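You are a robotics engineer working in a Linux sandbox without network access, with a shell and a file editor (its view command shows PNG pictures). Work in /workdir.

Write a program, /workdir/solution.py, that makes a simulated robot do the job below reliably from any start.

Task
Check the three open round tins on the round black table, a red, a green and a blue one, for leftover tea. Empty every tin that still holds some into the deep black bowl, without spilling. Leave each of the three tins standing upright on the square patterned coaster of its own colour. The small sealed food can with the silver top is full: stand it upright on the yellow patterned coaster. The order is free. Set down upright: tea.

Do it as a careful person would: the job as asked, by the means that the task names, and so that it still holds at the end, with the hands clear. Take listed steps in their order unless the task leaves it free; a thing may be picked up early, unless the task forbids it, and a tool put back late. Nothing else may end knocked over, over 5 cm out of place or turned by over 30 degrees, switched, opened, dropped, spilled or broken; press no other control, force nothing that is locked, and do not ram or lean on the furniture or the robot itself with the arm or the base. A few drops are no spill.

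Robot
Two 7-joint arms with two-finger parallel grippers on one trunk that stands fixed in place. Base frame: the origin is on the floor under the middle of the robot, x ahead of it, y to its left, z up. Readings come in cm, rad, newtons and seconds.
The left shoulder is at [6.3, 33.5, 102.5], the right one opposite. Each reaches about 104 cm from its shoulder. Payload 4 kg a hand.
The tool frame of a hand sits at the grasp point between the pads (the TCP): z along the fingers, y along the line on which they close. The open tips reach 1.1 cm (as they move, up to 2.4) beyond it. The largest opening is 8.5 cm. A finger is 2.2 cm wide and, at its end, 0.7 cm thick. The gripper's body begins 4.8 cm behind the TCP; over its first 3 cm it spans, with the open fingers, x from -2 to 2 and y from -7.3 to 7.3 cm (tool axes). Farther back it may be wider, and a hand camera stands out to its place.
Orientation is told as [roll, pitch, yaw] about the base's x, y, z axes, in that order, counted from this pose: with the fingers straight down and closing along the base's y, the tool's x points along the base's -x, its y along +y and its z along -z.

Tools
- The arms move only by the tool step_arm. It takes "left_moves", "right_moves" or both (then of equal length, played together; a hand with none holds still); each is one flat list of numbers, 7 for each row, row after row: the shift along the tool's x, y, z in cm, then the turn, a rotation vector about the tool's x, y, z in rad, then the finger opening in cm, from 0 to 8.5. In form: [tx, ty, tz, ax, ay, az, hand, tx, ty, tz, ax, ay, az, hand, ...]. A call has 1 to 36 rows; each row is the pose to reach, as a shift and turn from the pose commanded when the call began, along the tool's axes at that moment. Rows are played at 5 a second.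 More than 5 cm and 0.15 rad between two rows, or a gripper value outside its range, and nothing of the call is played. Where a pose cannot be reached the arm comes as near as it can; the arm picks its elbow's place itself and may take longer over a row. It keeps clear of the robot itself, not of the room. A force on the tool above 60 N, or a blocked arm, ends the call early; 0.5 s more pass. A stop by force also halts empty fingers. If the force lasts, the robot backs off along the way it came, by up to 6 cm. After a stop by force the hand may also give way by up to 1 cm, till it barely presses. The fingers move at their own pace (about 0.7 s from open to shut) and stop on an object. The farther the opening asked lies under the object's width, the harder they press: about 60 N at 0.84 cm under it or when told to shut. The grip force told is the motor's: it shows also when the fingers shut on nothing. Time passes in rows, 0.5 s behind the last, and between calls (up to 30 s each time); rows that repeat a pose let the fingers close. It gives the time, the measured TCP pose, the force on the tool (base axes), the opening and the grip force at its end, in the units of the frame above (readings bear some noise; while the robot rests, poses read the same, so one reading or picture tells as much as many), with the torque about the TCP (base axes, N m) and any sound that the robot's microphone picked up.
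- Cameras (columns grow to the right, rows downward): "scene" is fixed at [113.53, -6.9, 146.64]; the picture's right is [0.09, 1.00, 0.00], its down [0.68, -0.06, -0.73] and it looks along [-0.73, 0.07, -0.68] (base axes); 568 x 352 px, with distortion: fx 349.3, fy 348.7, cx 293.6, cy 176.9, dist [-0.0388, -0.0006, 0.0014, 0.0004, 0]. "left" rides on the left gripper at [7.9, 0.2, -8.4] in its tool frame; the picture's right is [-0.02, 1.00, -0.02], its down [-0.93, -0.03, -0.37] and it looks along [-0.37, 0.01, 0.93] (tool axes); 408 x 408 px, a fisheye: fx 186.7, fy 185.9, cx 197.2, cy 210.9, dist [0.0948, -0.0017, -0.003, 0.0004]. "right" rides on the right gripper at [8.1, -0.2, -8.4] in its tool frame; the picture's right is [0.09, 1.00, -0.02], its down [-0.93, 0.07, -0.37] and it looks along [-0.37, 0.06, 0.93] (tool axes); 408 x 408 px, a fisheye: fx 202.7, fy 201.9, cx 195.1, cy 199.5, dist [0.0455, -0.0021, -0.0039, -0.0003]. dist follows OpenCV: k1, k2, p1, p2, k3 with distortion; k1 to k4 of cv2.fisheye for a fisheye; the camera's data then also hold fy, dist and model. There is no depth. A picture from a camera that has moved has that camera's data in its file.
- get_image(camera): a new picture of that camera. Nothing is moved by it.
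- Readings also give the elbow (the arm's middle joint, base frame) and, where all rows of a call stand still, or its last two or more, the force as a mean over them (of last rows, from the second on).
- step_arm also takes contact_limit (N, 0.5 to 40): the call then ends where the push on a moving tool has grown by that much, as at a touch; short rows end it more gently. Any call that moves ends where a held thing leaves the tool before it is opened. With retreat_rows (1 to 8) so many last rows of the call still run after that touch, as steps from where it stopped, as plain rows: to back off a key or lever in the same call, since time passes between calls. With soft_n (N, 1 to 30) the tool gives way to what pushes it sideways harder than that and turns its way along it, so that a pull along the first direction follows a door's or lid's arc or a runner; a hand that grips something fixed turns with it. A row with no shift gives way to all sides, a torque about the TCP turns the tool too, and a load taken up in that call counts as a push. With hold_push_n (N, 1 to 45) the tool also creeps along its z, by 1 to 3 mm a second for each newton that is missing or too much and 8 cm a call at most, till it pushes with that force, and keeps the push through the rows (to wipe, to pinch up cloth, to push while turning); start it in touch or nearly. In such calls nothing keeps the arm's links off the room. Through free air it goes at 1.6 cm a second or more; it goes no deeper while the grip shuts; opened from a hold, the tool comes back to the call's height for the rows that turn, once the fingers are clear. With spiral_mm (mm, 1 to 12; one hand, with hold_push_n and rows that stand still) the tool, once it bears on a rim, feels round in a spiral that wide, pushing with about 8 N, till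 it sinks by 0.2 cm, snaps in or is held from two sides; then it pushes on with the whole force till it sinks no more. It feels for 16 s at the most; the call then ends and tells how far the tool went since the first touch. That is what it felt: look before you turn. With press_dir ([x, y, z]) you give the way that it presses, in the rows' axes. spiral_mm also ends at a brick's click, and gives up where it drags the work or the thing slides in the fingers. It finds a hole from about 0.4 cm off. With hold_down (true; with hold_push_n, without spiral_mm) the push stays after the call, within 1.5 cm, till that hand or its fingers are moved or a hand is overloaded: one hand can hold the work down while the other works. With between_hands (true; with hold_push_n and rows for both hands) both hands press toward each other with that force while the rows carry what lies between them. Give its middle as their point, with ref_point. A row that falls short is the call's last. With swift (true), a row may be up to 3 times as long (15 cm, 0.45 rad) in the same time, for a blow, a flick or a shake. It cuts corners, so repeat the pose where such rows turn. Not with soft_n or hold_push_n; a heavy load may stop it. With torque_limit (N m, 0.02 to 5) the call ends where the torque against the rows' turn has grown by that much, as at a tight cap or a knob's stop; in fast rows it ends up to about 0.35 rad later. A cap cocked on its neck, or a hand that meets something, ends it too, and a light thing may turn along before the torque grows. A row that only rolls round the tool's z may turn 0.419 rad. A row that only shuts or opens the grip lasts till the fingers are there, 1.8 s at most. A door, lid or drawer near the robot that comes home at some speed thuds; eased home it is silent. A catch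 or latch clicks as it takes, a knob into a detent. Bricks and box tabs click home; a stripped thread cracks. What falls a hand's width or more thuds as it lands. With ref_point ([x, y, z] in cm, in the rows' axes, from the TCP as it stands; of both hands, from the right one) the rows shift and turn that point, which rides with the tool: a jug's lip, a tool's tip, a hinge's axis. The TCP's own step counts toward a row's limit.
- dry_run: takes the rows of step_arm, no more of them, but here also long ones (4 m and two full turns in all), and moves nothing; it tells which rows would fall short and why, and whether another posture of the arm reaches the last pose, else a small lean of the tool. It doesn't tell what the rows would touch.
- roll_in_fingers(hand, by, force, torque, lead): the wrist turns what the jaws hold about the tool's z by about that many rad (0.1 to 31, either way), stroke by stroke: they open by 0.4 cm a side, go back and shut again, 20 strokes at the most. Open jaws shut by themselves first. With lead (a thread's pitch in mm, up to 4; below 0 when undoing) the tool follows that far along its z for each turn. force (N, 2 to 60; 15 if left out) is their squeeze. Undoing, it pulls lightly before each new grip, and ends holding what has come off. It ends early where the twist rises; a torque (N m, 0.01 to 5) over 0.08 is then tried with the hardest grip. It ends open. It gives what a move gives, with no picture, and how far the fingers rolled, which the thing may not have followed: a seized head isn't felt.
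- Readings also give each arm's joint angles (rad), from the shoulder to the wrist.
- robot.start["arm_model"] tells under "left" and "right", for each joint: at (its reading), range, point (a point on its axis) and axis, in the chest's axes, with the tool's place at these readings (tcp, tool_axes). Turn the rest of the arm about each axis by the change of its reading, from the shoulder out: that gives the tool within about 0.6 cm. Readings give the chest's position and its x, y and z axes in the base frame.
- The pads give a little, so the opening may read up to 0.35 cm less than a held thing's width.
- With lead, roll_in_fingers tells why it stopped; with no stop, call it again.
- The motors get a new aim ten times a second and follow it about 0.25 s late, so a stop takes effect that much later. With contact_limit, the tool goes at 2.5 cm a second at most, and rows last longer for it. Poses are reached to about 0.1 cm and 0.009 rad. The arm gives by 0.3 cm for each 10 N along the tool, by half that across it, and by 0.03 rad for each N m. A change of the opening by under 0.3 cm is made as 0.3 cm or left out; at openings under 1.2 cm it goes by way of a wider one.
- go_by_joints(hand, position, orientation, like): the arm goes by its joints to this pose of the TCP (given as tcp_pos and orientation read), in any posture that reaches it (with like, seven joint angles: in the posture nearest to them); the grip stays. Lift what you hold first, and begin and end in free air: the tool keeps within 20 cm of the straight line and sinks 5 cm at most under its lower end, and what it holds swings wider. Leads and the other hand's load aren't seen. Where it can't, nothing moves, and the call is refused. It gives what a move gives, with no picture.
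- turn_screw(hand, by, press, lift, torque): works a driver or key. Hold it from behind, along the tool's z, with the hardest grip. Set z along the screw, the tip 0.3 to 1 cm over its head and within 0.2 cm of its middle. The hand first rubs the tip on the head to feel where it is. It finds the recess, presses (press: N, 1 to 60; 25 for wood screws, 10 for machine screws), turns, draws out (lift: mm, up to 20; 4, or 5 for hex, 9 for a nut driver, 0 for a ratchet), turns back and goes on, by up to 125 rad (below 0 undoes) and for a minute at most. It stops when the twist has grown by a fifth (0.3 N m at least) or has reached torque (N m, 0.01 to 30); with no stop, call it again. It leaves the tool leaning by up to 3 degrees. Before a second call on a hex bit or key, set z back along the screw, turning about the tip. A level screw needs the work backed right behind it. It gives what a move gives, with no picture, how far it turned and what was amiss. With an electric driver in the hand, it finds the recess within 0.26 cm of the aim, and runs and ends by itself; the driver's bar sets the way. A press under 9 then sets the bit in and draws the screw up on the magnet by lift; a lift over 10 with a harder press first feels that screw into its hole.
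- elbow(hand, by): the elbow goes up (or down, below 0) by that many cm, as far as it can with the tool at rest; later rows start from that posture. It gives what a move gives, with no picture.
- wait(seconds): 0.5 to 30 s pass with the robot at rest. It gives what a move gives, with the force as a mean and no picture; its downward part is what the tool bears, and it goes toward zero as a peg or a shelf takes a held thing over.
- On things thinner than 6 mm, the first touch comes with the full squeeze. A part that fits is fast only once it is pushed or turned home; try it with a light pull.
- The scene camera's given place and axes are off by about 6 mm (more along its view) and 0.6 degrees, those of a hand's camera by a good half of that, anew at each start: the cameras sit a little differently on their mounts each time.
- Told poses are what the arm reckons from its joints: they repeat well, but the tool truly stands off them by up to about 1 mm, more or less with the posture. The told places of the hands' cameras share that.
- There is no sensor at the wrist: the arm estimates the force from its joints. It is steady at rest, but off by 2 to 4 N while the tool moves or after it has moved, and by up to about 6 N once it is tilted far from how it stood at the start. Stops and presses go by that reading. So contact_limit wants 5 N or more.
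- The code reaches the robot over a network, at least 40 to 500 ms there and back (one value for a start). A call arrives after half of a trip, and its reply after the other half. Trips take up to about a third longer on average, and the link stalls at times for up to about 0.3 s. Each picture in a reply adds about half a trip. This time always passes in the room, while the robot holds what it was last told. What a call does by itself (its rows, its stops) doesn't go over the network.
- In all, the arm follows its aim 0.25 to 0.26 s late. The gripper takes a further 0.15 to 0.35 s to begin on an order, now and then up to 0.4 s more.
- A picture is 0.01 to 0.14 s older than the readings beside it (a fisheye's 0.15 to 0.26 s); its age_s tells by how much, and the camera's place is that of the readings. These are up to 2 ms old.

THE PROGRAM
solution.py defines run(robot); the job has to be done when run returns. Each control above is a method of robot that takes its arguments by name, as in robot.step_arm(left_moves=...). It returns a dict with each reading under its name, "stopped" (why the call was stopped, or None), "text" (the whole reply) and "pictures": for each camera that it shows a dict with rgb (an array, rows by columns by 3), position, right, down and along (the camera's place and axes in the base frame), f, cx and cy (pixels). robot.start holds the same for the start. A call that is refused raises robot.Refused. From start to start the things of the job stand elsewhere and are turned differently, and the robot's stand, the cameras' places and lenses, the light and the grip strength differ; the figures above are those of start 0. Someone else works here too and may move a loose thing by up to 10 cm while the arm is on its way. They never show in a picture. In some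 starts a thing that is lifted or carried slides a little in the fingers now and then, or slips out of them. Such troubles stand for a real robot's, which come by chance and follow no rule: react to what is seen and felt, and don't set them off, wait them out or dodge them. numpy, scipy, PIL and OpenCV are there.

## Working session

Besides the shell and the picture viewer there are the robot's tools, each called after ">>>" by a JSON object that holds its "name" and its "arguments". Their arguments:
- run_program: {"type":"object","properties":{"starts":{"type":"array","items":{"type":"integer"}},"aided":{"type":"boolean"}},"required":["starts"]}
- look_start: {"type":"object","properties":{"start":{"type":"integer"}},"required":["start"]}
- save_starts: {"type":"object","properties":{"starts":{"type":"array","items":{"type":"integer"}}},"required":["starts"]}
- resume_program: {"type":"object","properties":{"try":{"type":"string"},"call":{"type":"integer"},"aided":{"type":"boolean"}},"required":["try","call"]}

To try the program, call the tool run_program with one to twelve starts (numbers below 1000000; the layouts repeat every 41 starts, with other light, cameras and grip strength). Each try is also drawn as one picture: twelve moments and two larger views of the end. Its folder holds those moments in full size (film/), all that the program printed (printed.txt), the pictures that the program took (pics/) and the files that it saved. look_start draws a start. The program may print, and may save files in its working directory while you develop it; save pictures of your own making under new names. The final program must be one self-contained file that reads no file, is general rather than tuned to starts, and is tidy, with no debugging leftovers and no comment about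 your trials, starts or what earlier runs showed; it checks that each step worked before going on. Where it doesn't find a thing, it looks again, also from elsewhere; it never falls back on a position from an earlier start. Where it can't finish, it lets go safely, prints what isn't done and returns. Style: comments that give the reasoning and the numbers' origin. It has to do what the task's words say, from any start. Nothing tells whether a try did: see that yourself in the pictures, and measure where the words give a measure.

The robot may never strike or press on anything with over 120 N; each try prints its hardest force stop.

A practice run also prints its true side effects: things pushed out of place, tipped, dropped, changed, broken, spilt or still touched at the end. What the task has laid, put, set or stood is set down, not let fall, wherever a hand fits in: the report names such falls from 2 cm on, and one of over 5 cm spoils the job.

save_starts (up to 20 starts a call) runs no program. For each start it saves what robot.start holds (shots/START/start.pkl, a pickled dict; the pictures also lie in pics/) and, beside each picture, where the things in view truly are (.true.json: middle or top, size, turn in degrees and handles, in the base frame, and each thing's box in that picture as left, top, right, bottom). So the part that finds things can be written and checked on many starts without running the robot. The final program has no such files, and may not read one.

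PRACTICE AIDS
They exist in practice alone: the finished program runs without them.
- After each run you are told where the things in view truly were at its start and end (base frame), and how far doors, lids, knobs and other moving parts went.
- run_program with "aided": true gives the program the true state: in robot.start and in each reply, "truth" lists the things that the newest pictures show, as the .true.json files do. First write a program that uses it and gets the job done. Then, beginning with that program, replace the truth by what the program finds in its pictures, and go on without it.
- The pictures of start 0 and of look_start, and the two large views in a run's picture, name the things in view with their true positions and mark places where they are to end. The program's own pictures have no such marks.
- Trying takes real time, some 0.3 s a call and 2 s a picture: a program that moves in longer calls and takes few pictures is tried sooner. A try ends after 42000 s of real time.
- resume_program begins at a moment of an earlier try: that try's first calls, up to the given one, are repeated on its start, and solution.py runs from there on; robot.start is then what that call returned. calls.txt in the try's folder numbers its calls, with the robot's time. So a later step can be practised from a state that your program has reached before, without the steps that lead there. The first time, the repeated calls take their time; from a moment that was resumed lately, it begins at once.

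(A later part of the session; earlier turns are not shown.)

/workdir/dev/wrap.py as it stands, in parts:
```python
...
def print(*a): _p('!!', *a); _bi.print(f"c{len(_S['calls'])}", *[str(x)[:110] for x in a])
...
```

>>> {"name": "run_program", "arguments": {"starts": [21,22,23,24,25,26,27,28,29]}}

```text
start 21: the program ran to its end; ended at 449 s after 213 calls; force stops 0; side effects: none; picture: runs/022_start21/film.png
truly, at the start (base frame, cm): thyme tea caddy middle [63.9, -3.0, 77.1], turned 96.0 degrees; deep bowl middle [55.6, 14.1, 77.7], turned 107.0 degrees; carpet-pattern coaster middle [64.0, 31.2, 72.4], turned 123.0 degrees; green tea caddy middle [50.0, -4.4, 77.1], turned 96.0 degrees; carpet-pattern coaster middle [37.5, 4.6, 72.4], turned -83.0 degrees; black tea caddy middle [45.4, 30.3, 77.1], turned 96.0 degrees; carpet-pattern coaster middle [74.1, 8.5, 72.4], turned 99.0 degrees; can of vegetables middle [36.6, 19.5, 76.2], turned -48.0 degrees; carpet-pattern coaster middle [73.1, 21.1, 72.4], turned 107.0 degrees
truly, at the end (base frame, cm): thyme tea caddy middle [64.1, 31.3, 77.6], turned 156.0 degrees; deep bowl middle [55.6, 14.1, 77.7], turned 107.0 degrees; carpet-pattern coaster middle [64.0, 31.1, 72.4], turned 123.0 degrees; green tea caddy middle [37.4, 4.5, 77.6], turned 67.0 degrees; carpet-pattern coaster middle [37.5, 4.6, 72.4], turned -83.0 degrees; black tea caddy middle [74.3, 8.4, 77.6], turned 149.0 degrees; carpet-pattern coaster middle [74.1, 8.5, 72.4], turned 99.0 degrees; can of vegetables middle [73.0, 21.1, 76.7], turned -105.0 degrees; carpet-pattern coaster middle [73.1, 21.1, 72.4], turned 107.0 degrees
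truly, parts that move: sink cupboard left door turns from 0 (shut) to 100 (open) degrees: 0 at the start, 0 to 0 on the way, 0 at the end

start 22: the program ran to its end; ended at 363 s after 213 calls; force stops 0; side effects: none; picture: runs/022_start22/film.png
truly, at the start (base frame, cm): thyme tea caddy middle [65.7, -11.8, 78.0], turned 88.0 degrees; deep bowl middle [57.6, 8.6, 78.6], turned -73.0 degrees; carpet-pattern coaster middle [41.1, -1.5, 73.3], turned 102.0 degrees; green tea caddy middle [51.7, -11.4, 78.0], turned 88.0 degrees; carpet-pattern coaster middle [77.3, -1.8, 73.3], turned 100.0 degrees; black tea caddy middle [51.8, 23.6, 78.0], turned 88.0 degrees; carpet-pattern coaster middle [70.1, 22.4, 73.3], turned 70.0 degrees; can of vegetables middle [40.4, 12.7, 77.1], turned -53.0 degrees; carpet-pattern coaster middle [77.5, 11.1, 73.3], turned 97.0 degrees
truly, at the end (base frame, cm): thyme tea caddy middle [41.2, -1.5, 78.5], turned -175.0 degrees; deep bowl middle [57.6, 8.6, 78.6], turned -73.0 degrees; carpet-pattern coaster middle [41.2, -1.5, 73.3], turned 102.0 degrees; green tea caddy middle [77.3, -1.8, 78.5], turned 106.0 degrees; carpet-pattern coaster middle [77.3, -1.8, 73.3], turned 100.0 degrees; black tea caddy middle [70.2, 22.4, 78.5], turned 74.0 degrees; carpet-pattern coaster middle [70.1, 22.4, 73.3], turned 70.0 degrees; can of vegetables middle [77.4, 11.2, 77.6], turned -98.0 degrees; carpet-pattern coaster middle [77.5, 11.1, 73.3], turned 97.0 degrees
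truly, parts that move: sink cupboard left door turns from 0 (shut) to 100 (open) degrees: 0 at the start, 0 to 0 on the way, 0 at the end

start 23: the program ran to its end; ended at 454 s after 216 calls; force stops 0; side effects: none; picture: runs/022_start23/film.png
truly, at the start (base frame, cm): thyme tea caddy middle [71.0, -19.4, 76.6], turned 90.0 degrees; deep bowl middle [63.4, 2.1, 77.1], turned 68.0 degrees; carpet-pattern coaster middle [74.5, 14.3, 71.8], turned -111.0 degrees; green tea caddy middle [57.0, -19.4, 76.6], turned 90.0 degrees; carpet-pattern coaster middle [46.4, -9.1, 71.8], turned 100.0 degrees; black tea caddy middle [56.1, 15.6, 76.6], turned 90.0 degrees; carpet-pattern coaster middle [81.7, -9.6, 71.8], turned -100.0 degrees; can of vegetables middle [45.8, 5.3, 75.7], turned 137.0 degrees; carpet-pattern coaster middle [81.8, 4.0, 71.8], turned -119.0 degrees
truly, at the end (base frame, cm): thyme tea caddy middle [74.4, 14.5, 77.1], turned 167.0 degrees; deep bowl middle [63.4, 2.1, 77.1], turned 68.0 degrees; carpet-pattern coaster middle [74.5, 14.3, 71.8], turned -111.0 degrees; green tea caddy middle [46.5, -9.1, 77.1], turned 69.0 degrees; carpet-pattern coaster middle [46.4, -9.1, 71.8], turned 100.0 degrees; black tea caddy middle [81.6, -9.6, 77.1], turned 124.0 degrees; carpet-pattern coaster middle [81.7, -9.6, 71.8], turned -100.0 degrees; can of vegetables middle [81.9, 4.0, 76.2], turned 87.0 degrees; carpet-pattern coaster middle [81.8, 4.0, 71.8], turned -119.0 degrees
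truly, parts that move: sink cupboard left door turns from 0 (shut) to 100 (open) degrees: 0 at the start, 0 to 0 on the way, 0 at the end

start 24: the program ran to its end; ended at 433 s after 209 calls; force stops 0; side effects: none; picture: runs/022_start24/film.png
truly, at the start (base frame, cm): thyme tea caddy middle [59.9, -18.1, 78.1], turned 89.0 degrees; deep bowl middle [51.3, -1.1, 78.7], turned -62.0 degrees; carpet-pattern coaster middle [70.8, 4.8, 73.4], turned -96.0 degrees; green tea caddy middle [45.9, -17.9, 78.1], turned 89.0 degrees; carpet-pattern coaster middle [35.2, -7.9, 73.4], turned -58.0 degrees; black tea caddy middle [45.5, 17.1, 78.1], turned 89.0 degrees; carpet-pattern coaster middle [63.5, 16.1, 73.4], turned -79.0 degrees; can of vegetables middle [34.3, 6.8, 77.2], turned -141.0 degrees; carpet-pattern coaster middle [70.8, -8.4, 73.4], turned -114.0 degrees
truly, at the end (base frame, cm): thyme tea caddy middle [70.9, 4.8, 78.6], turned -17.0 degrees; deep bowl middle [51.3, -1.1, 78.7], turned -62.0 degrees; carpet-pattern coaster middle [70.8, 4.8, 73.4], turned -96.0 degrees; green tea caddy middle [35.4, -7.9, 78.6], turned 57.0 degrees; carpet-pattern coaster middle [35.2, -7.9, 73.4], turned -58.0 degrees; black tea caddy middle [63.5, 16.1, 78.6], turned 97.0 degrees; carpet-pattern coaster middle [63.5, 16.1, 73.4], turned -79.0 degrees; can of vegetables middle [70.7, -8.5, 77.7], turned -135.0 degrees; carpet-pattern coaster middle [70.8, -8.4, 73.4], turned -114.0 degrees
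truly, parts that move: sink cupboard left door turns from 0 (shut) to 100 (open) degrees: 0 at the start, 0 to 0 on the way, 0 at the end

start 25: the program ran to its end; ended at 441 s after 271 calls; force stops 0; side effects: none; picture: runs/022_start25/film.png
truly, at the start (base frame, cm): thyme tea caddy middle [64.9, -11.2, 77.6], turned 88.0 degrees; deep bowl middle [58.9, 7.0, 78.1], turned 66.0 degrees; carpet-pattern coaster middle [40.5, -0.6, 72.8], turned 49.0 degrees; green tea caddy middle [50.9, -10.6, 77.6], turned 88.0 degrees; carpet-pattern coaster middle [68.8, 22.7, 72.8], turned -100.0 degrees; black tea caddy middle [51.3, 24.4, 77.6], turned 88.0 degrees; carpet-pattern coaster middle [76.5, 11.3, 72.8], turned -121.0 degrees; can of vegetables middle [39.7, 13.8, 76.7], turned 167.0 degrees; carpet-pattern coaster middle [76.1, -2.2, 72.8], turned -91.0 degrees
truly, at the end (base frame, cm): thyme tea caddy middle [40.6, -0.5, 78.0], turned 84.0 degrees; deep bowl middle [58.9, 7.0, 78.1], turned 66.0 degrees; carpet-pattern coaster middle [40.5, -0.6, 72.8], turned 49.0 degrees; green tea caddy middle [68.7, 22.9, 78.0], turned -41.0 degrees; carpet-pattern coaster middle [68.8, 22.7, 72.8], turned -100.0 degrees; black tea caddy middle [76.5, 11.2, 78.1], turned 109.0 degrees; carpet-pattern coaster middle [76.5, 11.3, 72.8], turned -121.0 degrees; can of vegetables middle [76.0, -2.2, 77.1], turned 167.0 degrees; carpet-pattern coaster middle [76.1, -2.2, 72.8], turned -91.0 degrees
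truly, parts that move: sink cupboard left door turns from 0 (shut) to 100 (open) degrees: 0 at the start, 0 to 0 on the way, 0 at the end
Trouble with the blue tin: stopped in row 8 (left hand): the held thing left the tool; the commanded pose is now the measured one
Trouble with the blue tin: it sits too far out in the fingers

start 26: the program ran to its end; ended at 355 s after 216 calls; force stops 0; side effects: none; picture: runs/022_start26/film.png
truly, at the start (base frame, cm): thyme tea caddy middle [70.7, -17.0, 77.1], turned 89.0 degrees; deep bowl middle [65.0, 3.0, 77.7], turned -4.0 degrees; carpet-pattern coaster middle [46.4, -6.6, 72.4], turned 111.0 degrees; green tea caddy middle [56.7, -16.7, 77.1], turned 89.0 degrees; carpet-pattern coaster middle [82.6, 5.7, 72.4], turned -79.0 degrees; black tea caddy middle [56.4, 18.3, 77.1], turned 89.0 degrees; carpet-pattern coaster middle [82.1, -7.5, 72.4], turned -73.0 degrees; can of vegetables middle [46.9, 6.8, 76.2], turned -20.0 degrees; carpet-pattern coaster middle [74.6, 17.2, 72.4], turned 96.0 degrees
truly, at the end (base frame, cm): thyme tea caddy middle [46.4, -6.8, 77.6], turned 59.0 degrees; deep bowl middle [65.0, 3.0, 77.7], turned -4.0 degrees; carpet-pattern coaster middle [46.4, -6.6, 72.4], turned 111.0 degrees; green tea caddy middle [82.9, 5.5, 77.6], turned 160.0 degrees; carpet-pattern coaster middle [82.6, 5.7, 72.4], turned -79.0 degrees; black tea caddy middle [82.0, -7.3, 77.6], turned 102.0 degrees; carpet-pattern coaster middle [82.1, -7.5, 72.4], turned -73.0 degrees; can of vegetables middle [74.7, 17.3, 76.7], turned -30.0 degrees; carpet-pattern coaster middle [74.6, 17.2, 72.4], turned 96.0 degrees
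truly, parts that move: sink cupboard left door turns from 0 (shut) to 100 (open) degrees: 0 at the start, 0 to 0 on the way, 0 at the end

start 27: the program ran to its end; ended at 351 s after 209 calls; force stops 0; side effects: none; picture: runs/022_start27/film.png
truly, at the start (base frame, cm): thyme tea caddy middle [66.1, -15.3, 76.9], turned 94.0 degrees; deep bowl middle [57.2, 1.1, 77.4], turned 154.0 degrees; carpet-pattern coaster middle [75.3, 8.2, 72.2], turned -79.0 degrees; green tea caddy middle [52.2, -16.2, 76.9], turned 94.0 degrees; carpet-pattern coaster middle [76.8, -4.5, 72.2], turned -103.0 degrees; black tea caddy middle [49.0, 18.7, 76.9], turned 94.0 degrees; carpet-pattern coaster middle [41.0, -6.9, 72.2], turned -120.0 degrees; can of vegetables middle [38.9, 7.0, 76.0], turned -133.0 degrees; carpet-pattern coaster middle [66.6, 19.2, 72.2], turned 90.0 degrees
truly, at the end (base frame, cm): thyme tea caddy middle [75.4, 8.2, 77.4], turned 48.0 degrees; deep bowl middle [57.2, 1.1, 77.4], turned 154.0 degrees; carpet-pattern coaster middle [75.3, 8.3, 72.2], turned -79.0 degrees; green tea caddy middle [76.9, -4.6, 77.4], turned 75.0 degrees; carpet-pattern coaster middle [76.8, -4.5, 72.2], turned -103.0 degrees; black tea caddy middle [41.2, -6.9, 77.4], turned 93.0 degrees; carpet-pattern coaster middle [41.0, -6.9, 72.2], turned -120.0 degrees; can of vegetables middle [66.6, 19.2, 76.5], turned -127.0 degrees; carpet-pattern coaster middle [66.6, 19.2, 72.2], turned 90.0 degrees
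truly, parts that move: sink cupboard left door turns from 0 (shut) to 100 (open) degrees: 0 at the start, 0 to 0 on the way, 0 at the end

start 28: the program ran to its end; ended at 474 s after 289 calls; force stops 0; side effects: none; picture: runs/022_start28/film.png
truly, at the start (base frame, cm): thyme tea caddy middle [62.5, -7.4, 76.7], turned 90.0 degrees; deep bowl middle [54.1, 12.3, 77.2], turned 155.0 degrees; carpet-pattern coaster middle [38.0, 2.4, 71.9], turned -88.0 degrees; green tea caddy middle [48.5, -7.4, 76.7], turned 90.0 degrees; carpet-pattern coaster middle [73.2, 16.0, 71.9], turned -63.0 degrees; black tea caddy middle [47.5, 27.6, 76.7], turned 90.0 degrees; carpet-pattern coaster middle [73.5, 2.2, 71.9], turned 105.0 degrees; can of vegetables middle [36.4, 16.1, 75.8], turned 86.0 degrees; carpet-pattern coaster middle [65.4, 26.4, 71.9], turned 96.0 degrees
truly, at the end (base frame, cm): thyme tea caddy middle [38.0, 2.5, 77.2], turned 109.0 degrees; deep bowl middle [54.1, 12.3, 77.2], turned 155.0 degrees; carpet-pattern coaster middle [38.0, 2.4, 71.9], turned -88.0 degrees; green tea caddy middle [73.2, 16.1, 77.2], turned 46.0 degrees; carpet-pattern coaster middle [73.2, 16.0, 71.9], turned -63.0 degrees; black tea caddy middle [73.6, 2.2, 77.2], turned 119.0 degrees; carpet-pattern coaster middle [73.5, 2.2, 71.9], turned 105.0 degrees; can of vegetables middle [65.5, 26.5, 76.3], turned 91.0 degrees; carpet-pattern coaster middle [65.4, 26.4, 71.9], turned 96.0 degrees
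truly, parts that move: sink cupboard left door turns from 0 (shut) to 100 (open) degrees: 0 at the start, 0 to 0 on the way, 0 at the end
Trouble with the food can: stopped in row 9 (left hand): the held thing left the tool; the commanded pose is now the measured one
Trouble with the blue tin: stopped in row 6 (right hand): the held thing left the tool; the commanded pose is now the measured one
Trouble with the green tin: stopped in row 8 (left hand): the held thing left the tool; the commanded pose is now the measured one

start 29: the program ran to its end; ended at 392 s after 235 calls; force stops 0; side effects: none; picture: runs/022_start29/film.png
truly, at the start (base frame, cm): thyme tea caddy middle [59.7, -22.1, 76.7], turned 89.0 degrees; deep bowl middle [53.9, -3.7, 77.2], turned 140.0 degrees; carpet-pattern coaster middle [63.5, 11.7, 72.0], turned -64.0 degrees; green tea caddy middle [45.7, -21.9, 76.7], turned 89.0 degrees; carpet-pattern coaster middle [71.5, 0.8, 72.0], turned 83.0 degrees; black tea caddy middle [45.1, 13.1, 76.7], turned 89.0 degrees; carpet-pattern coaster middle [34.4, -11.5, 72.0], turned 85.0 degrees; can of vegetables middle [33.9, 2.4, 75.8], turned -174.0 degrees; carpet-pattern coaster middle [71.1, -12.0, 72.0], turned 62.0 degrees
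truly, at the end (base frame, cm): thyme tea caddy middle [63.5, 11.8, 77.2], turned 25.0 degrees; deep bowl middle [53.9, -3.7, 77.2], turned 140.0 degrees; carpet-pattern coaster middle [63.5, 11.7, 72.0], turned -64.0 degrees; green tea caddy middle [71.5, 0.7, 77.2], turned 88.0 degrees; carpet-pattern coaster middle [71.5, 0.8, 72.0], turned 83.0 degrees; black tea caddy middle [34.5, -11.5, 77.2], turned 89.0 degrees; carpet-pattern coaster middle [34.4, -11.5, 72.0], turned 85.0 degrees; can of vegetables middle [71.2, -11.9, 76.3], turned 159.0 degrees; carpet-pattern coaster middle [71.1, -12.0, 72.0], turned 62.0 degrees
truly, parts that move: sink cupboard left door turns from 0 (shut) to 100 (open) degrees: 0 at the start, 0 to 0 on the way, 0 at the end
Trouble with the food can: stopped in row 7 (right hand): the held thing left the tool; the commanded pose is now the measured one
```

```bash
cd /workdir; md5sum solution.py; ls runs/022_start21 runs/022_start21/pics | head -20; f=$(ls runs/022_start21/pics/*.json | tail -1); cat $f; echo; cat runs/022_start21/printed.txt | cut -c1-200; sed -n 128,146p runs/022_start21/calls.txt
```

```text
4ff59ff5573d93e23d3bf1f6e44628b5  solution.py
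runs/022_start21:
calls.txt
film
film.png
pics
printed.txt
solution.py

runs/022_start21/pics:
000_left.json
000_left.png
000_right.json
000_right.png
000_scene.json
000_scene.png
006_left.json
006_left.png
010_left.json
010_left.png
014_left.json
{"position": [32.48, -1.16, 104.56], "right": [-0.7829, -0.6219, -0.0106], "down": [-0.6129, 0.7685, 0.1835], "along": [-0.1061, 0.1501, -0.9829], "f": 185.1, "cx": 201.9, "cy": 211.7, "fy": 184.3, "dist": [0.0695, 0.0104, 0.0005, 0.0006], "model": "fisheye", "age_s": 0.192}
128 270.4 s step_arm
129 271.9 s wait
130 272.3 s get_image
131 273.2 s dry_run
132 275.4 s step_arm
133 275.8 s dry_run
134 284.0 s step_arm
135 288.0 s step_arm
136 291.0 s wait
137 291.5 s dry_run
138 299.7 s step_arm
139 302.5 s step_arm
140 304.0 s wait
141 304.6 s get_image
142 305.7 s dry_run
143 308.7 s step_arm
144 310.2 s wait
145 310.7 s get_image
146 312.0 s dry_run
```

```bash
cd /workdir/dev && cat > v1.py <<'EOF'
import sys,glob,json,cv2,numpy as np
END={20:[(72.4,.3),(36.4,-1),(63.6,24.3),77.2],21:[(64.1,31.3),(37.4,4.5),(74.3,8.4),77.6],22:[(41.2,-1.5),(77.3,-1.8),(70.2,22.4),78.5],
23:[(74.4,14.5),(46.5,-9.1),(81.6,-9.6),77.1],24:[(70.9,4.8),(35.4,-7.9),(63.5,16.1),78.6],25:[(40.6,-.5),(68.7,22.9),(76.5,11.2),78],
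26:[(46.4,-6.8),(82.9,5.5),(82,-7.3),77.6],27:[(75.4,8.2),(76.9,-4.6),(41.2,-6.9),77.4],28:[(38,2.5),(73.2,16.1),(73.6,2.2),77.2],29:[(63.5,11.8),(71.5,.7),(34.5,-11.5),77.2]}
cols=[]
for s in map(int,sys.argv[1:]):
    d=sorted(glob.glob(f'../runs/*_start{s}'))[-1]
    C=[l.split() for l in open(d+'/calls.txt') if l[0].isdigit()];kinds=[c[3] for c in C];T=[float(c[1]) for c in C]
    P=[p for p in sorted(glob.glob(d+'/pics/*.png')) if '/000_' not in p]
    G=[i for i,k in enumerate(kinds) if k=='get_image'];assert len(G)==len(P),(len(G),len(P))
    pours=[i for i,k in enumerate(kinds[:-1]) if k=='wait' and kinds[i+1]!='get_image' and T[i]-T[i-1]>2 and kinds[i-1]==kinds[i-2]=='step_arm']
    after=[min(j for j,g in enumerate(G) if g>i) for i in pours]
    feel=[i for i in range(pours[0]) if kinds[i]=='step_arm' and kinds[i+1]=='step_arm' and kinds[i+2]=='dry_run' and kinds[i+4]=='go_by_joints']
    blue=max(j for j,g in enumerate(G) if g<feel[-1])-1
    print(s,'pours',len(pours))
    ims=[cv2.resize(cv2.imread(P[j])[150:360,95:305],(160,160)) for j in [blue]+after[-2:]]
    f=cv2.imread(d+'/film.png')[400:600,960:1280];ims.append(cv2.resize(f[60:200,90:240],(160,160),interpolation=cv2.INTER_CUBIC))
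    c=(255*(np.vstack(ims)/255)**.65).astype(np.uint8);cv2.putText(c,str(s),(2,14),0,.5,(0,255,255),1);cols.append(c)
cv2.imwrite('../view/m.png',np.hstack(cols))
EOF
python3 v1.py 20 21 22 23 24 25 26 27 28 29 | tr '\n' ';'
```

```text
20 pours 2;21 pours 2;22 pours 2;23 pours 2;24 pours 2;25 pours 2;26 pours 2;27 pours 2;28 pours 2;29 pours 2;
```

View /workdir/view/m.png

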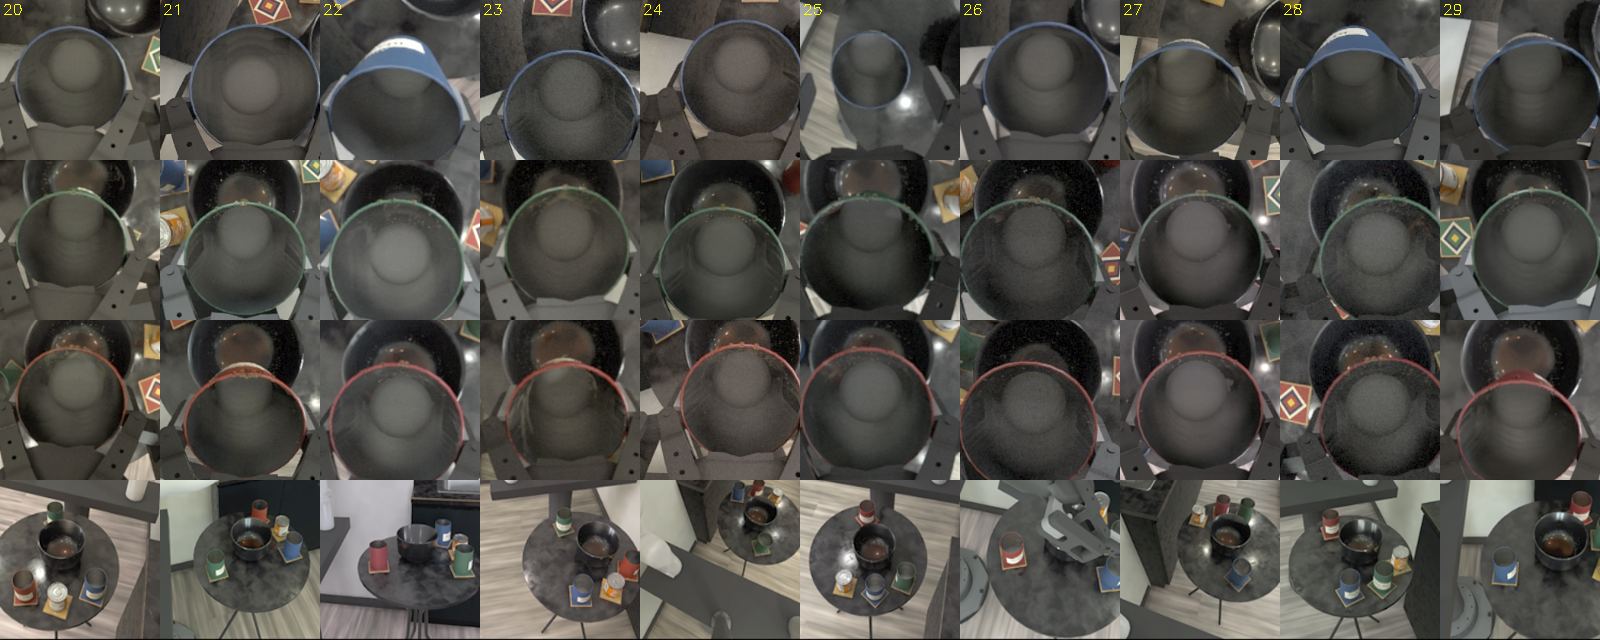

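>>> {"name": "run_program", "arguments": {"starts": [30,31,32,33,34,35,36,37,38,39,40]}}

```text
start 30: the program ran to its end; ended at 357 s after 210 calls; force stops 0; side effects: none; picture: runs/023_start30/film.png
truly, at the start (base frame, cm): thyme tea caddy middle [54.3, -14.2, 76.7], turned 97.0 degrees; deep bowl middle [43.3, 4.5, 77.2], turned -146.0 degrees; carpet-pattern coaster middle [62.2, 9.5, 72.0], turned 100.0 degrees; green tea caddy middle [40.4, -15.8, 76.7], turned 97.0 degrees; carpet-pattern coaster middle [64.4, -2.5, 72.0], turned -72.0 degrees; black tea caddy middle [35.3, 18.8, 76.7], turned 97.0 degrees; carpet-pattern coaster middle [28.6, -6.9, 72.0], turned -87.0 degrees; can of vegetables middle [27.0, 5.9, 75.8], turned 44.0 degrees; carpet-pattern coaster middle [53.4, 20.2, 72.0], turned -84.0 degrees
truly, at the end (base frame, cm): thyme tea caddy middle [62.3, 9.3, 77.2], turned 117.0 degrees; deep bowl middle [43.3, 4.5, 77.2], turned -146.0 degrees; carpet-pattern coaster middle [62.2, 9.5, 72.0], turned 100.0 degrees; green tea caddy middle [64.4, -2.8, 77.2], turned 150.0 degrees; carpet-pattern coaster middle [64.4, -2.5, 72.0], turned -72.0 degrees; black tea caddy middle [28.7, -6.9, 77.2], turned 96.0 degrees; carpet-pattern coaster middle [28.6, -6.9, 72.0], turned -87.0 degrees; can of vegetables middle [53.4, 20.2, 76.3], turned 59.0 degrees; carpet-pattern coaster middle [53.4, 20.2, 72.0], turned -84.0 degrees
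truly, parts that move: sink cupboard left door turns from 0 (shut) to 100 (open) degrees: 0 at the start, 0 to 0 on the way, 0 at the end

start 31: the program ran to its end; ended at 443 s after 209 calls; force stops 0; side effects: none; picture: runs/023_start31/film.png
truly, at the start (base frame, cm): thyme tea caddy middle [61.0, -24.0, 76.7], turned 87.0 degrees; deep bowl middle [55.5, -7.0, 77.2], turned 135.0 degrees; carpet-pattern coaster middle [73.5, -2.0, 71.9], turned 97.0 degrees; green tea caddy middle [47.1, -23.2, 76.7], turned 87.0 degrees; carpet-pattern coaster middle [73.1, -14.5, 71.9], turned 85.0 degrees; black tea caddy middle [47.9, 11.8, 76.7], turned 87.0 degrees; carpet-pattern coaster middle [36.8, -12.2, 71.9], turned -123.0 degrees; can of vegetables middle [37.3, 2.0, 75.8], turned -124.0 degrees; carpet-pattern coaster middle [66.3, 9.8, 71.9], turned 82.0 degrees
truly, at the end (base frame, cm): thyme tea caddy middle [73.5, -1.9, 77.1], turned 53.0 degrees; deep bowl middle [55.5, -7.0, 77.2], turned 135.0 degrees; carpet-pattern coaster middle [73.5, -2.0, 71.9], turned 97.0 degrees; green tea caddy middle [73.1, -14.4, 77.1], turned 99.0 degrees; carpet-pattern coaster middle [73.1, -14.5, 71.9], turned 85.0 degrees; black tea caddy middle [37.0, -12.2, 77.1], turned 89.0 degrees; carpet-pattern coaster middle [36.8, -12.2, 71.9], turned -123.0 degrees; can of vegetables middle [66.3, 9.8, 76.2], turned -121.0 degrees; carpet-pattern coaster middle [66.3, 9.8, 71.9], turned 82.0 degrees
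truly, parts that move: sink cupboard left door turns from 0 (shut) to 100 (open) degrees: 0 at the start, 0 to 0 on the way, 0 at the end

start 32: the program ran to its end; ended at 369 s after 220 calls; force stops 0; side effects: none; picture: runs/023_start32/film.png
truly, at the start (base frame, cm): thyme tea caddy middle [66.2, -12.6, 77.0], turned 89.0 degrees; deep bowl middle [60.4, 5.2, 77.5], turned -165.0 degrees; carpet-pattern coaster middle [76.9, -2.7, 72.2], turned -66.0 degrees; green tea caddy middle [52.2, -12.4, 77.0], turned 89.0 degrees; carpet-pattern coaster middle [70.1, 21.0, 72.2], turned 86.0 degrees; black tea caddy middle [51.7, 22.7, 77.0], turned 89.0 degrees; carpet-pattern coaster middle [77.3, 10.4, 72.2], turned 97.0 degrees; can of vegetables middle [41.0, 10.8, 76.1], turned -103.0 degrees; carpet-pattern coaster middle [40.9, -2.0, 72.2], turned -68.0 degrees
truly, at the end (base frame, cm): thyme tea caddy middle [76.9, -2.6, 77.5], turned 104.0 degrees; deep bowl middle [60.4, 5.2, 77.5], turned -165.0 degrees; carpet-pattern coaster middle [76.9, -2.7, 72.2], turned -66.0 degrees; green tea caddy middle [70.3, 20.8, 77.5], turned 77.0 degrees; carpet-pattern coaster middle [70.1, 21.0, 72.2], turned 86.0 degrees; black tea caddy middle [77.3, 10.4, 77.5], turned 31.0 degrees; carpet-pattern coaster middle [77.3, 10.4, 72.2], turned 97.0 degrees; can of vegetables middle [40.8, -2.0, 76.6], turned -105.0 degrees; carpet-pattern coaster middle [40.9, -2.0, 72.2], turned -68.0 degrees
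truly, parts that move: sink cupboard left door turns from 0 (shut) to 100 (open) degrees: 0 at the start, 0 to 0 on the way, 0 at the end

start 33: the program ran to its end; ended at 371 s after 209 calls; force stops 0; side effects: none; picture: runs/023_start33/film.png
truly, at the start (base frame, cm): thyme tea caddy middle [64.1, -17.0, 77.2], turned 94.0 degrees; deep bowl middle [55.0, -0.1, 77.8], turned -13.0 degrees; carpet-pattern coaster middle [75.0, -6.1, 72.5], turned -68.0 degrees; green tea caddy middle [50.2, -17.9, 77.2], turned 94.0 degrees; carpet-pattern coaster middle [64.7, 16.8, 72.5], turned 95.0 degrees; black tea caddy middle [46.9, 17.0, 77.2], turned 94.0 degrees; carpet-pattern coaster middle [38.1, -8.3, 72.5], turned -114.0 degrees; can of vegetables middle [38.0, 3.9, 76.3], turned 166.0 degrees; carpet-pattern coaster middle [74.1, 7.0, 72.5], turned 96.0 degrees
truly, at the end (base frame, cm): thyme tea caddy middle [74.9, -6.1, 77.7], turned 79.0 degrees; deep bowl middle [55.0, -0.1, 77.8], turned -13.0 degrees; carpet-pattern coaster middle [75.0, -6.1, 72.5], turned -68.0 degrees; green tea caddy middle [65.0, 16.9, 77.7], turned 107.0 degrees; carpet-pattern coaster middle [64.7, 16.8, 72.5], turned 95.0 degrees; black tea caddy middle [38.2, -8.2, 77.7], turned 81.0 degrees; carpet-pattern coaster middle [38.1, -8.3, 72.5], turned -114.0 degrees; can of vegetables middle [74.0, 7.0, 76.8], turned 147.0 degrees; carpet-pattern coaster middle [74.1, 7.0, 72.5], turned 96.0 degrees
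truly, parts that move: sink cupboard left door turns from 0 (shut) to 100 (open) degrees: 0 at the start, 0 to 0 on the way, 0 at the end

start 34: the program ran to its end; ended at 397 s after 247 calls; force stops 0; side effects: none; picture: runs/023_start34/film.png
truly, at the start (base frame, cm): thyme tea caddy middle [70.2, -11.0, 77.4], turned 90.0 degrees; deep bowl middle [64.4, 7.0, 77.9], turned -178.0 degrees; carpet-pattern coaster middle [81.1, -0.7, 72.7], turned -101.0 degrees; green tea caddy middle [56.2, -11.2, 77.4], turned 90.0 degrees; carpet-pattern coaster middle [44.7, -1.7, 72.7], turned 116.0 degrees; black tea caddy middle [54.9, 23.8, 77.4], turned 90.0 degrees; carpet-pattern coaster middle [72.5, 23.1, 72.7], turned 85.0 degrees; can of vegetables middle [45.3, 11.8, 76.5], turned 19.0 degrees; carpet-pattern coaster middle [80.9, 11.7, 72.7], turned 88.0 degrees
truly, at the end (base frame, cm): thyme tea caddy middle [81.3, -0.7, 77.9], turned 101.0 degrees; deep bowl middle [64.4, 7.0, 77.9], turned -178.0 degrees; carpet-pattern coaster middle [81.1, -0.7, 72.7], turned -101.0 degrees; green tea caddy middle [44.9, -1.7, 77.9], turned 80.0 degrees; carpet-pattern coaster middle [44.7, -1.6, 72.7], turned 116.0 degrees; black tea caddy middle [72.7, 23.4, 77.9], turned 93.0 degrees; carpet-pattern coaster middle [72.5, 23.1, 72.7], turned 85.0 degrees; can of vegetables middle [45.3, 11.8, 76.5], turned 19.0 degrees; carpet-pattern coaster middle [80.9, 11.7, 72.7], turned 88.0 degrees
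truly, parts that move: sink cupboard left door turns from 0 (shut) to 100 (open) degrees: 0 at the start, 0 to 0 on the way, 0 at the end
Trouble with the food can: there is no room or reach to move it
Trouble with the food can: there is no room or reach to move it
Trouble with the food can: there is no room or reach to move it
Trouble with the food can: there is no room or reach to move it
Trouble with the food can: there is no room or reach to move it
Trouble with the food can: there is no room or reach to move it
Trouble with the food can: there is no room or reach to move it
Trouble with the food can: there is no room or reach to move it
Not done: the food can is not on the yellow coaster

start 35: the program ran to its end; ended at 426 s after 213 calls; force stops 0; side effects: none; picture: runs/023_start35/film.png
truly, at the start (base frame, cm): thyme tea caddy middle [56.7, -18.7, 76.9], turned 83.0 degrees; deep bowl middle [50.6, 2.2, 77.4], turned 68.0 degrees; carpet-pattern coaster middle [70.1, 2.7, 72.1], turned -86.0 degrees; green tea caddy middle [42.8, -17.0, 76.9], turned 83.0 degrees; carpet-pattern coaster middle [33.4, -5.2, 72.1], turned -102.0 degrees; black tea caddy middle [46.1, 17.9, 76.9], turned 83.0 degrees; carpet-pattern coaster middle [69.1, -10.4, 72.1], turned 63.0 degrees; can of vegetables middle [35.8, 8.3, 76.0], turned -67.0 degrees; carpet-pattern coaster middle [64.1, 14.9, 72.1], turned 84.0 degrees
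truly, at the end (base frame, cm): thyme tea caddy middle [70.1, 2.6, 77.3], turned 100.0 degrees; deep bowl middle [50.6, 2.2, 77.4], turned 68.0 degrees; carpet-pattern coaster middle [70.0, 2.8, 72.1], turned -86.0 degrees; green tea caddy middle [33.5, -5.2, 77.3], turned -151.0 degrees; carpet-pattern coaster middle [33.4, -5.3, 72.1], turned -102.0 degrees; black tea caddy middle [69.5, -10.3, 77.3], turned 33.0 degrees; carpet-pattern coaster middle [69.1, -10.4, 72.1], turned 63.0 degrees; can of vegetables middle [64.0, 15.0, 76.4], turned -65.0 degrees
truly, parts that move: sink cupboard left door turns from 0 (shut) to 100 (open) degrees: 0 at the start, 0 to 0 on the way, 0 at the end

start 36: the program ran to its end; ended at 409 s after 211 calls; force stops 0; side effects: none; picture: runs/023_start36/film.png
truly, at the start (base frame, cm): thyme tea caddy middle [68.2, -13.4, 76.8], turned 90.0 degrees; deep bowl middle [60.5, 5.0, 77.3], turned 6.0 degrees; carpet-pattern coaster middle [71.2, 21.0, 72.0], turned -91.0 degrees; green tea caddy middle [54.2, -13.3, 76.8], turned 90.0 degrees; carpet-pattern coaster middle [43.5, -3.2, 72.0], turned 96.0 degrees; black tea caddy middle [53.3, 21.7, 76.8], turned 90.0 degrees; carpet-pattern coaster middle [79.5, 9.5, 72.0], turned 115.0 degrees; can of vegetables middle [43.3, 9.5, 75.9], turned -3.0 degrees; carpet-pattern coaster middle [79.6, -3.4, 72.0], turned 93.0 degrees
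truly, at the end (base frame, cm): thyme tea caddy middle [71.4, 21.1, 77.3], turned 136.0 degrees; deep bowl middle [60.5, 5.0, 77.3], turned 6.0 degrees; carpet-pattern coaster middle [71.2, 21.0, 72.0], turned -91.0 degrees; green tea caddy middle [43.5, -3.2, 77.3], turned 100.0 degrees; carpet-pattern coaster middle [43.5, -3.2, 72.0], turned 96.0 degrees; black tea caddy middle [79.7, 9.5, 77.3], turned 56.0 degrees; carpet-pattern coaster middle [79.6, 9.5, 72.0], turned 115.0 degrees; can of vegetables middle [79.7, -3.4, 76.4], turned 0.0 degrees; carpet-pattern coaster middle [79.6, -3.4, 72.0], turned 93.0 degrees
truly, parts that move: sink cupboard left door turns from 0 (shut) to 100 (open) degrees: 0 at the start, 0 to 0 on the way, 0 at the end

start 37: the program ran to its end; ended at 425 s after 223 calls; force stops 0; side effects: none; picture: runs/023_start37/film.png
truly, at the start (base frame, cm): thyme tea caddy middle [55.9, -18.7, 77.6], turned 85.0 degrees; deep bowl middle [50.7, 1.8, 78.1], turned -91.0 degrees; carpet-pattern coaster middle [69.1, 3.5, 72.8], turned -124.0 degrees; green tea caddy middle [42.0, -17.6, 77.6], turned 85.0 degrees; carpet-pattern coaster middle [67.6, -10.0, 72.8], turned 87.0 degrees; black tea caddy middle [44.0, 17.4, 77.6], turned 85.0 degrees; carpet-pattern coaster middle [32.3, -6.6, 72.8], turned -95.0 degrees; can of vegetables middle [33.5, 7.8, 76.7], turned -147.0 degrees; carpet-pattern coaster middle [61.5, 14.6, 72.8], turned 63.0 degrees
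truly, at the end (base frame, cm): thyme tea caddy middle [69.1, 3.4, 78.0], turned 95.0 degrees; deep bowl middle [50.7, 1.8, 78.1], turned -91.0 degrees; carpet-pattern coaster middle [69.1, 3.5, 72.8], turned -124.0 degrees; green tea caddy middle [67.7, -10.0, 78.0], turned 106.0 degrees; carpet-pattern coaster middle [67.6, -10.0, 72.8], turned 87.0 degrees; black tea caddy middle [32.2, -6.6, 78.0], turned 88.0 degrees; carpet-pattern coaster middle [32.3, -6.6, 72.8], turned -95.0 degrees; can of vegetables middle [61.6, 14.7, 77.1], turned 67.0 degrees; carpet-pattern coaster middle [61.5, 14.6, 72.8], turned 63.0 degrees
truly, parts that move: sink cupboard left door turns from 0 (shut) to 100 (open) degrees: 0 at the start, 0 to 0 on the way, 0 at the end

start 38: the program ran to its end; ended at 361 s after 211 calls; force stops 0; side effects: none; picture: runs/023_start38/film.png
truly, at the start (base frame, cm): thyme tea caddy middle [53.5, -16.1, 78.0], turned 92.0 degrees; deep bowl middle [43.9, 1.2, 78.5], turned 169.0 degrees; carpet-pattern coaster middle [55.2, 17.9, 73.2], turned -89.0 degrees; green tea caddy middle [39.5, -16.5, 78.0], turned 92.0 degrees; carpet-pattern coaster middle [28.5, -7.0, 73.2], turned -92.0 degrees; black tea caddy middle [37.5, 18.4, 78.0], turned 92.0 degrees; carpet-pattern coaster middle [64.0, 7.3, 73.2], turned -73.0 degrees; can of vegetables middle [27.7, 8.2, 77.1], turned 47.0 degrees; carpet-pattern coaster middle [64.5, -5.8, 73.2], turned -86.0 degrees
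truly, at the end (base frame, cm): thyme tea caddy middle [55.1, 17.9, 78.5], turned 124.0 degrees; deep bowl middle [43.9, 1.2, 78.5], turned 169.0 degrees; carpet-pattern coaster middle [55.2, 17.9, 73.2], turned -89.0 degrees; green tea caddy middle [28.6, -7.0, 78.5], turned -162.0 degrees; carpet-pattern coaster middle [28.4, -7.0, 73.2], turned -92.0 degrees; black tea caddy middle [64.0, 7.3, 78.5], turned 93.0 degrees; carpet-pattern coaster middle [64.0, 7.3, 73.2], turned -73.0 degrees; can of vegetables middle [64.5, -5.8, 77.6], turned 34.0 degrees; carpet-pattern coaster middle [64.5, -5.8, 73.2], turned -86.0 degrees
truly, parts that move: sink cupboard left door turns from 0 (shut) to 100 (open) degrees: 0 at the start, 0 to 0 on the way, 0 at the end

start 39: the program ran to its end; ended at 386 s after 209 calls; force stops 0; side effects: none; picture: runs/023_start39/film.png
truly, at the start (base frame, cm): thyme tea caddy middle [57.3, -10.2, 76.9], turned 91.0 degrees; deep bowl middle [49.0, 5.9, 77.4], turned 180.0 degrees; carpet-pattern coaster middle [59.4, 23.4, 72.1], turned 104.0 degrees; green tea caddy middle [43.3, -10.5, 76.9], turned 91.0 degrees; carpet-pattern coaster middle [32.0, -0.3, 72.1], turned -88.0 degrees; black tea caddy middle [41.6, 24.5, 76.9], turned 91.0 degrees; carpet-pattern coaster middle [68.1, 13.4, 72.1], turned -105.0 degrees; can of vegetables middle [32.5, 12.0, 76.0], turned 149.0 degrees; carpet-pattern coaster middle [68.0, -0.2, 72.1], turned -85.0 degrees
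truly, at the end (base frame, cm): thyme tea caddy middle [59.6, 23.6, 77.4], turned 16.0 degrees; deep bowl middle [49.0, 5.9, 77.4], turned 180.0 degrees; carpet-pattern coaster middle [59.3, 23.4, 72.1], turned 104.0 degrees; green tea caddy middle [32.1, -0.3, 77.4], turned -8.0 degrees; carpet-pattern coaster middle [32.1, -0.3, 72.1], turned -88.0 degrees; black tea caddy middle [68.0, 13.7, 77.4], turned 120.0 degrees; carpet-pattern coaster middle [68.1, 13.4, 72.1], turned -105.0 degrees; can of vegetables middle [68.0, -0.1, 76.5], turned -163.0 degrees; carpet-pattern coaster middle [68.0, -0.2, 72.1], turned -85.0 degrees
truly, parts that move: sink cupboard left door turns from 0 (shut) to 100 (open) degrees: 0 at the start, 0 to 0 on the way, 0 at the end

start 40: the program ran to its end; ended at 370 s after 209 calls; force stops 0; side effects: none; picture: runs/023_start40/film.png
truly, at the start (base frame, cm): thyme tea caddy middle [63.9, -14.7, 76.2], turned 86.0 degrees; deep bowl middle [56.7, 6.1, 76.8], turned 113.0 degrees; carpet-pattern coaster middle [75.1, -5.7, 71.5], turned 101.0 degrees; green tea caddy middle [50.0, -13.7, 76.2], turned 86.0 degrees; carpet-pattern coaster middle [77.0, 7.8, 71.5], turned -92.0 degrees; black tea caddy middle [51.5, 21.3, 76.2], turned 86.0 degrees; carpet-pattern coaster middle [39.7, -2.6, 71.5], turned -83.0 degrees; can of vegetables middle [40.4, 11.8, 75.3], turned 118.0 degrees; carpet-pattern coaster middle [69.1, 19.3, 71.5], turned -100.0 degrees
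truly, at the end (base frame, cm): thyme tea caddy middle [75.1, -5.5, 76.7], turned 79.0 degrees; deep bowl middle [56.7, 6.1, 76.8], turned 113.0 degrees; carpet-pattern coaster middle [75.1, -5.7, 71.5], turned 101.0 degrees; green tea caddy middle [77.1, 7.7, 76.7], turned 93.0 degrees; carpet-pattern coaster middle [77.0, 7.8, 71.5], turned -92.0 degrees; black tea caddy middle [39.7, -2.6, 76.7], turned 104.0 degrees; carpet-pattern coaster middle [39.7, -2.6, 71.5], turned -83.0 degrees; can of vegetables middle [69.1, 19.3, 75.8], turned 17.0 degrees; carpet-pattern coaster middle [69.1, 19.3, 71.5], turned -100.0 degrees
truly, parts that move: sink cupboard left door turns from 0 (shut) to 100 (open) degrees: 0 at the start, 0 to 0 on the way, 0 at the end
```

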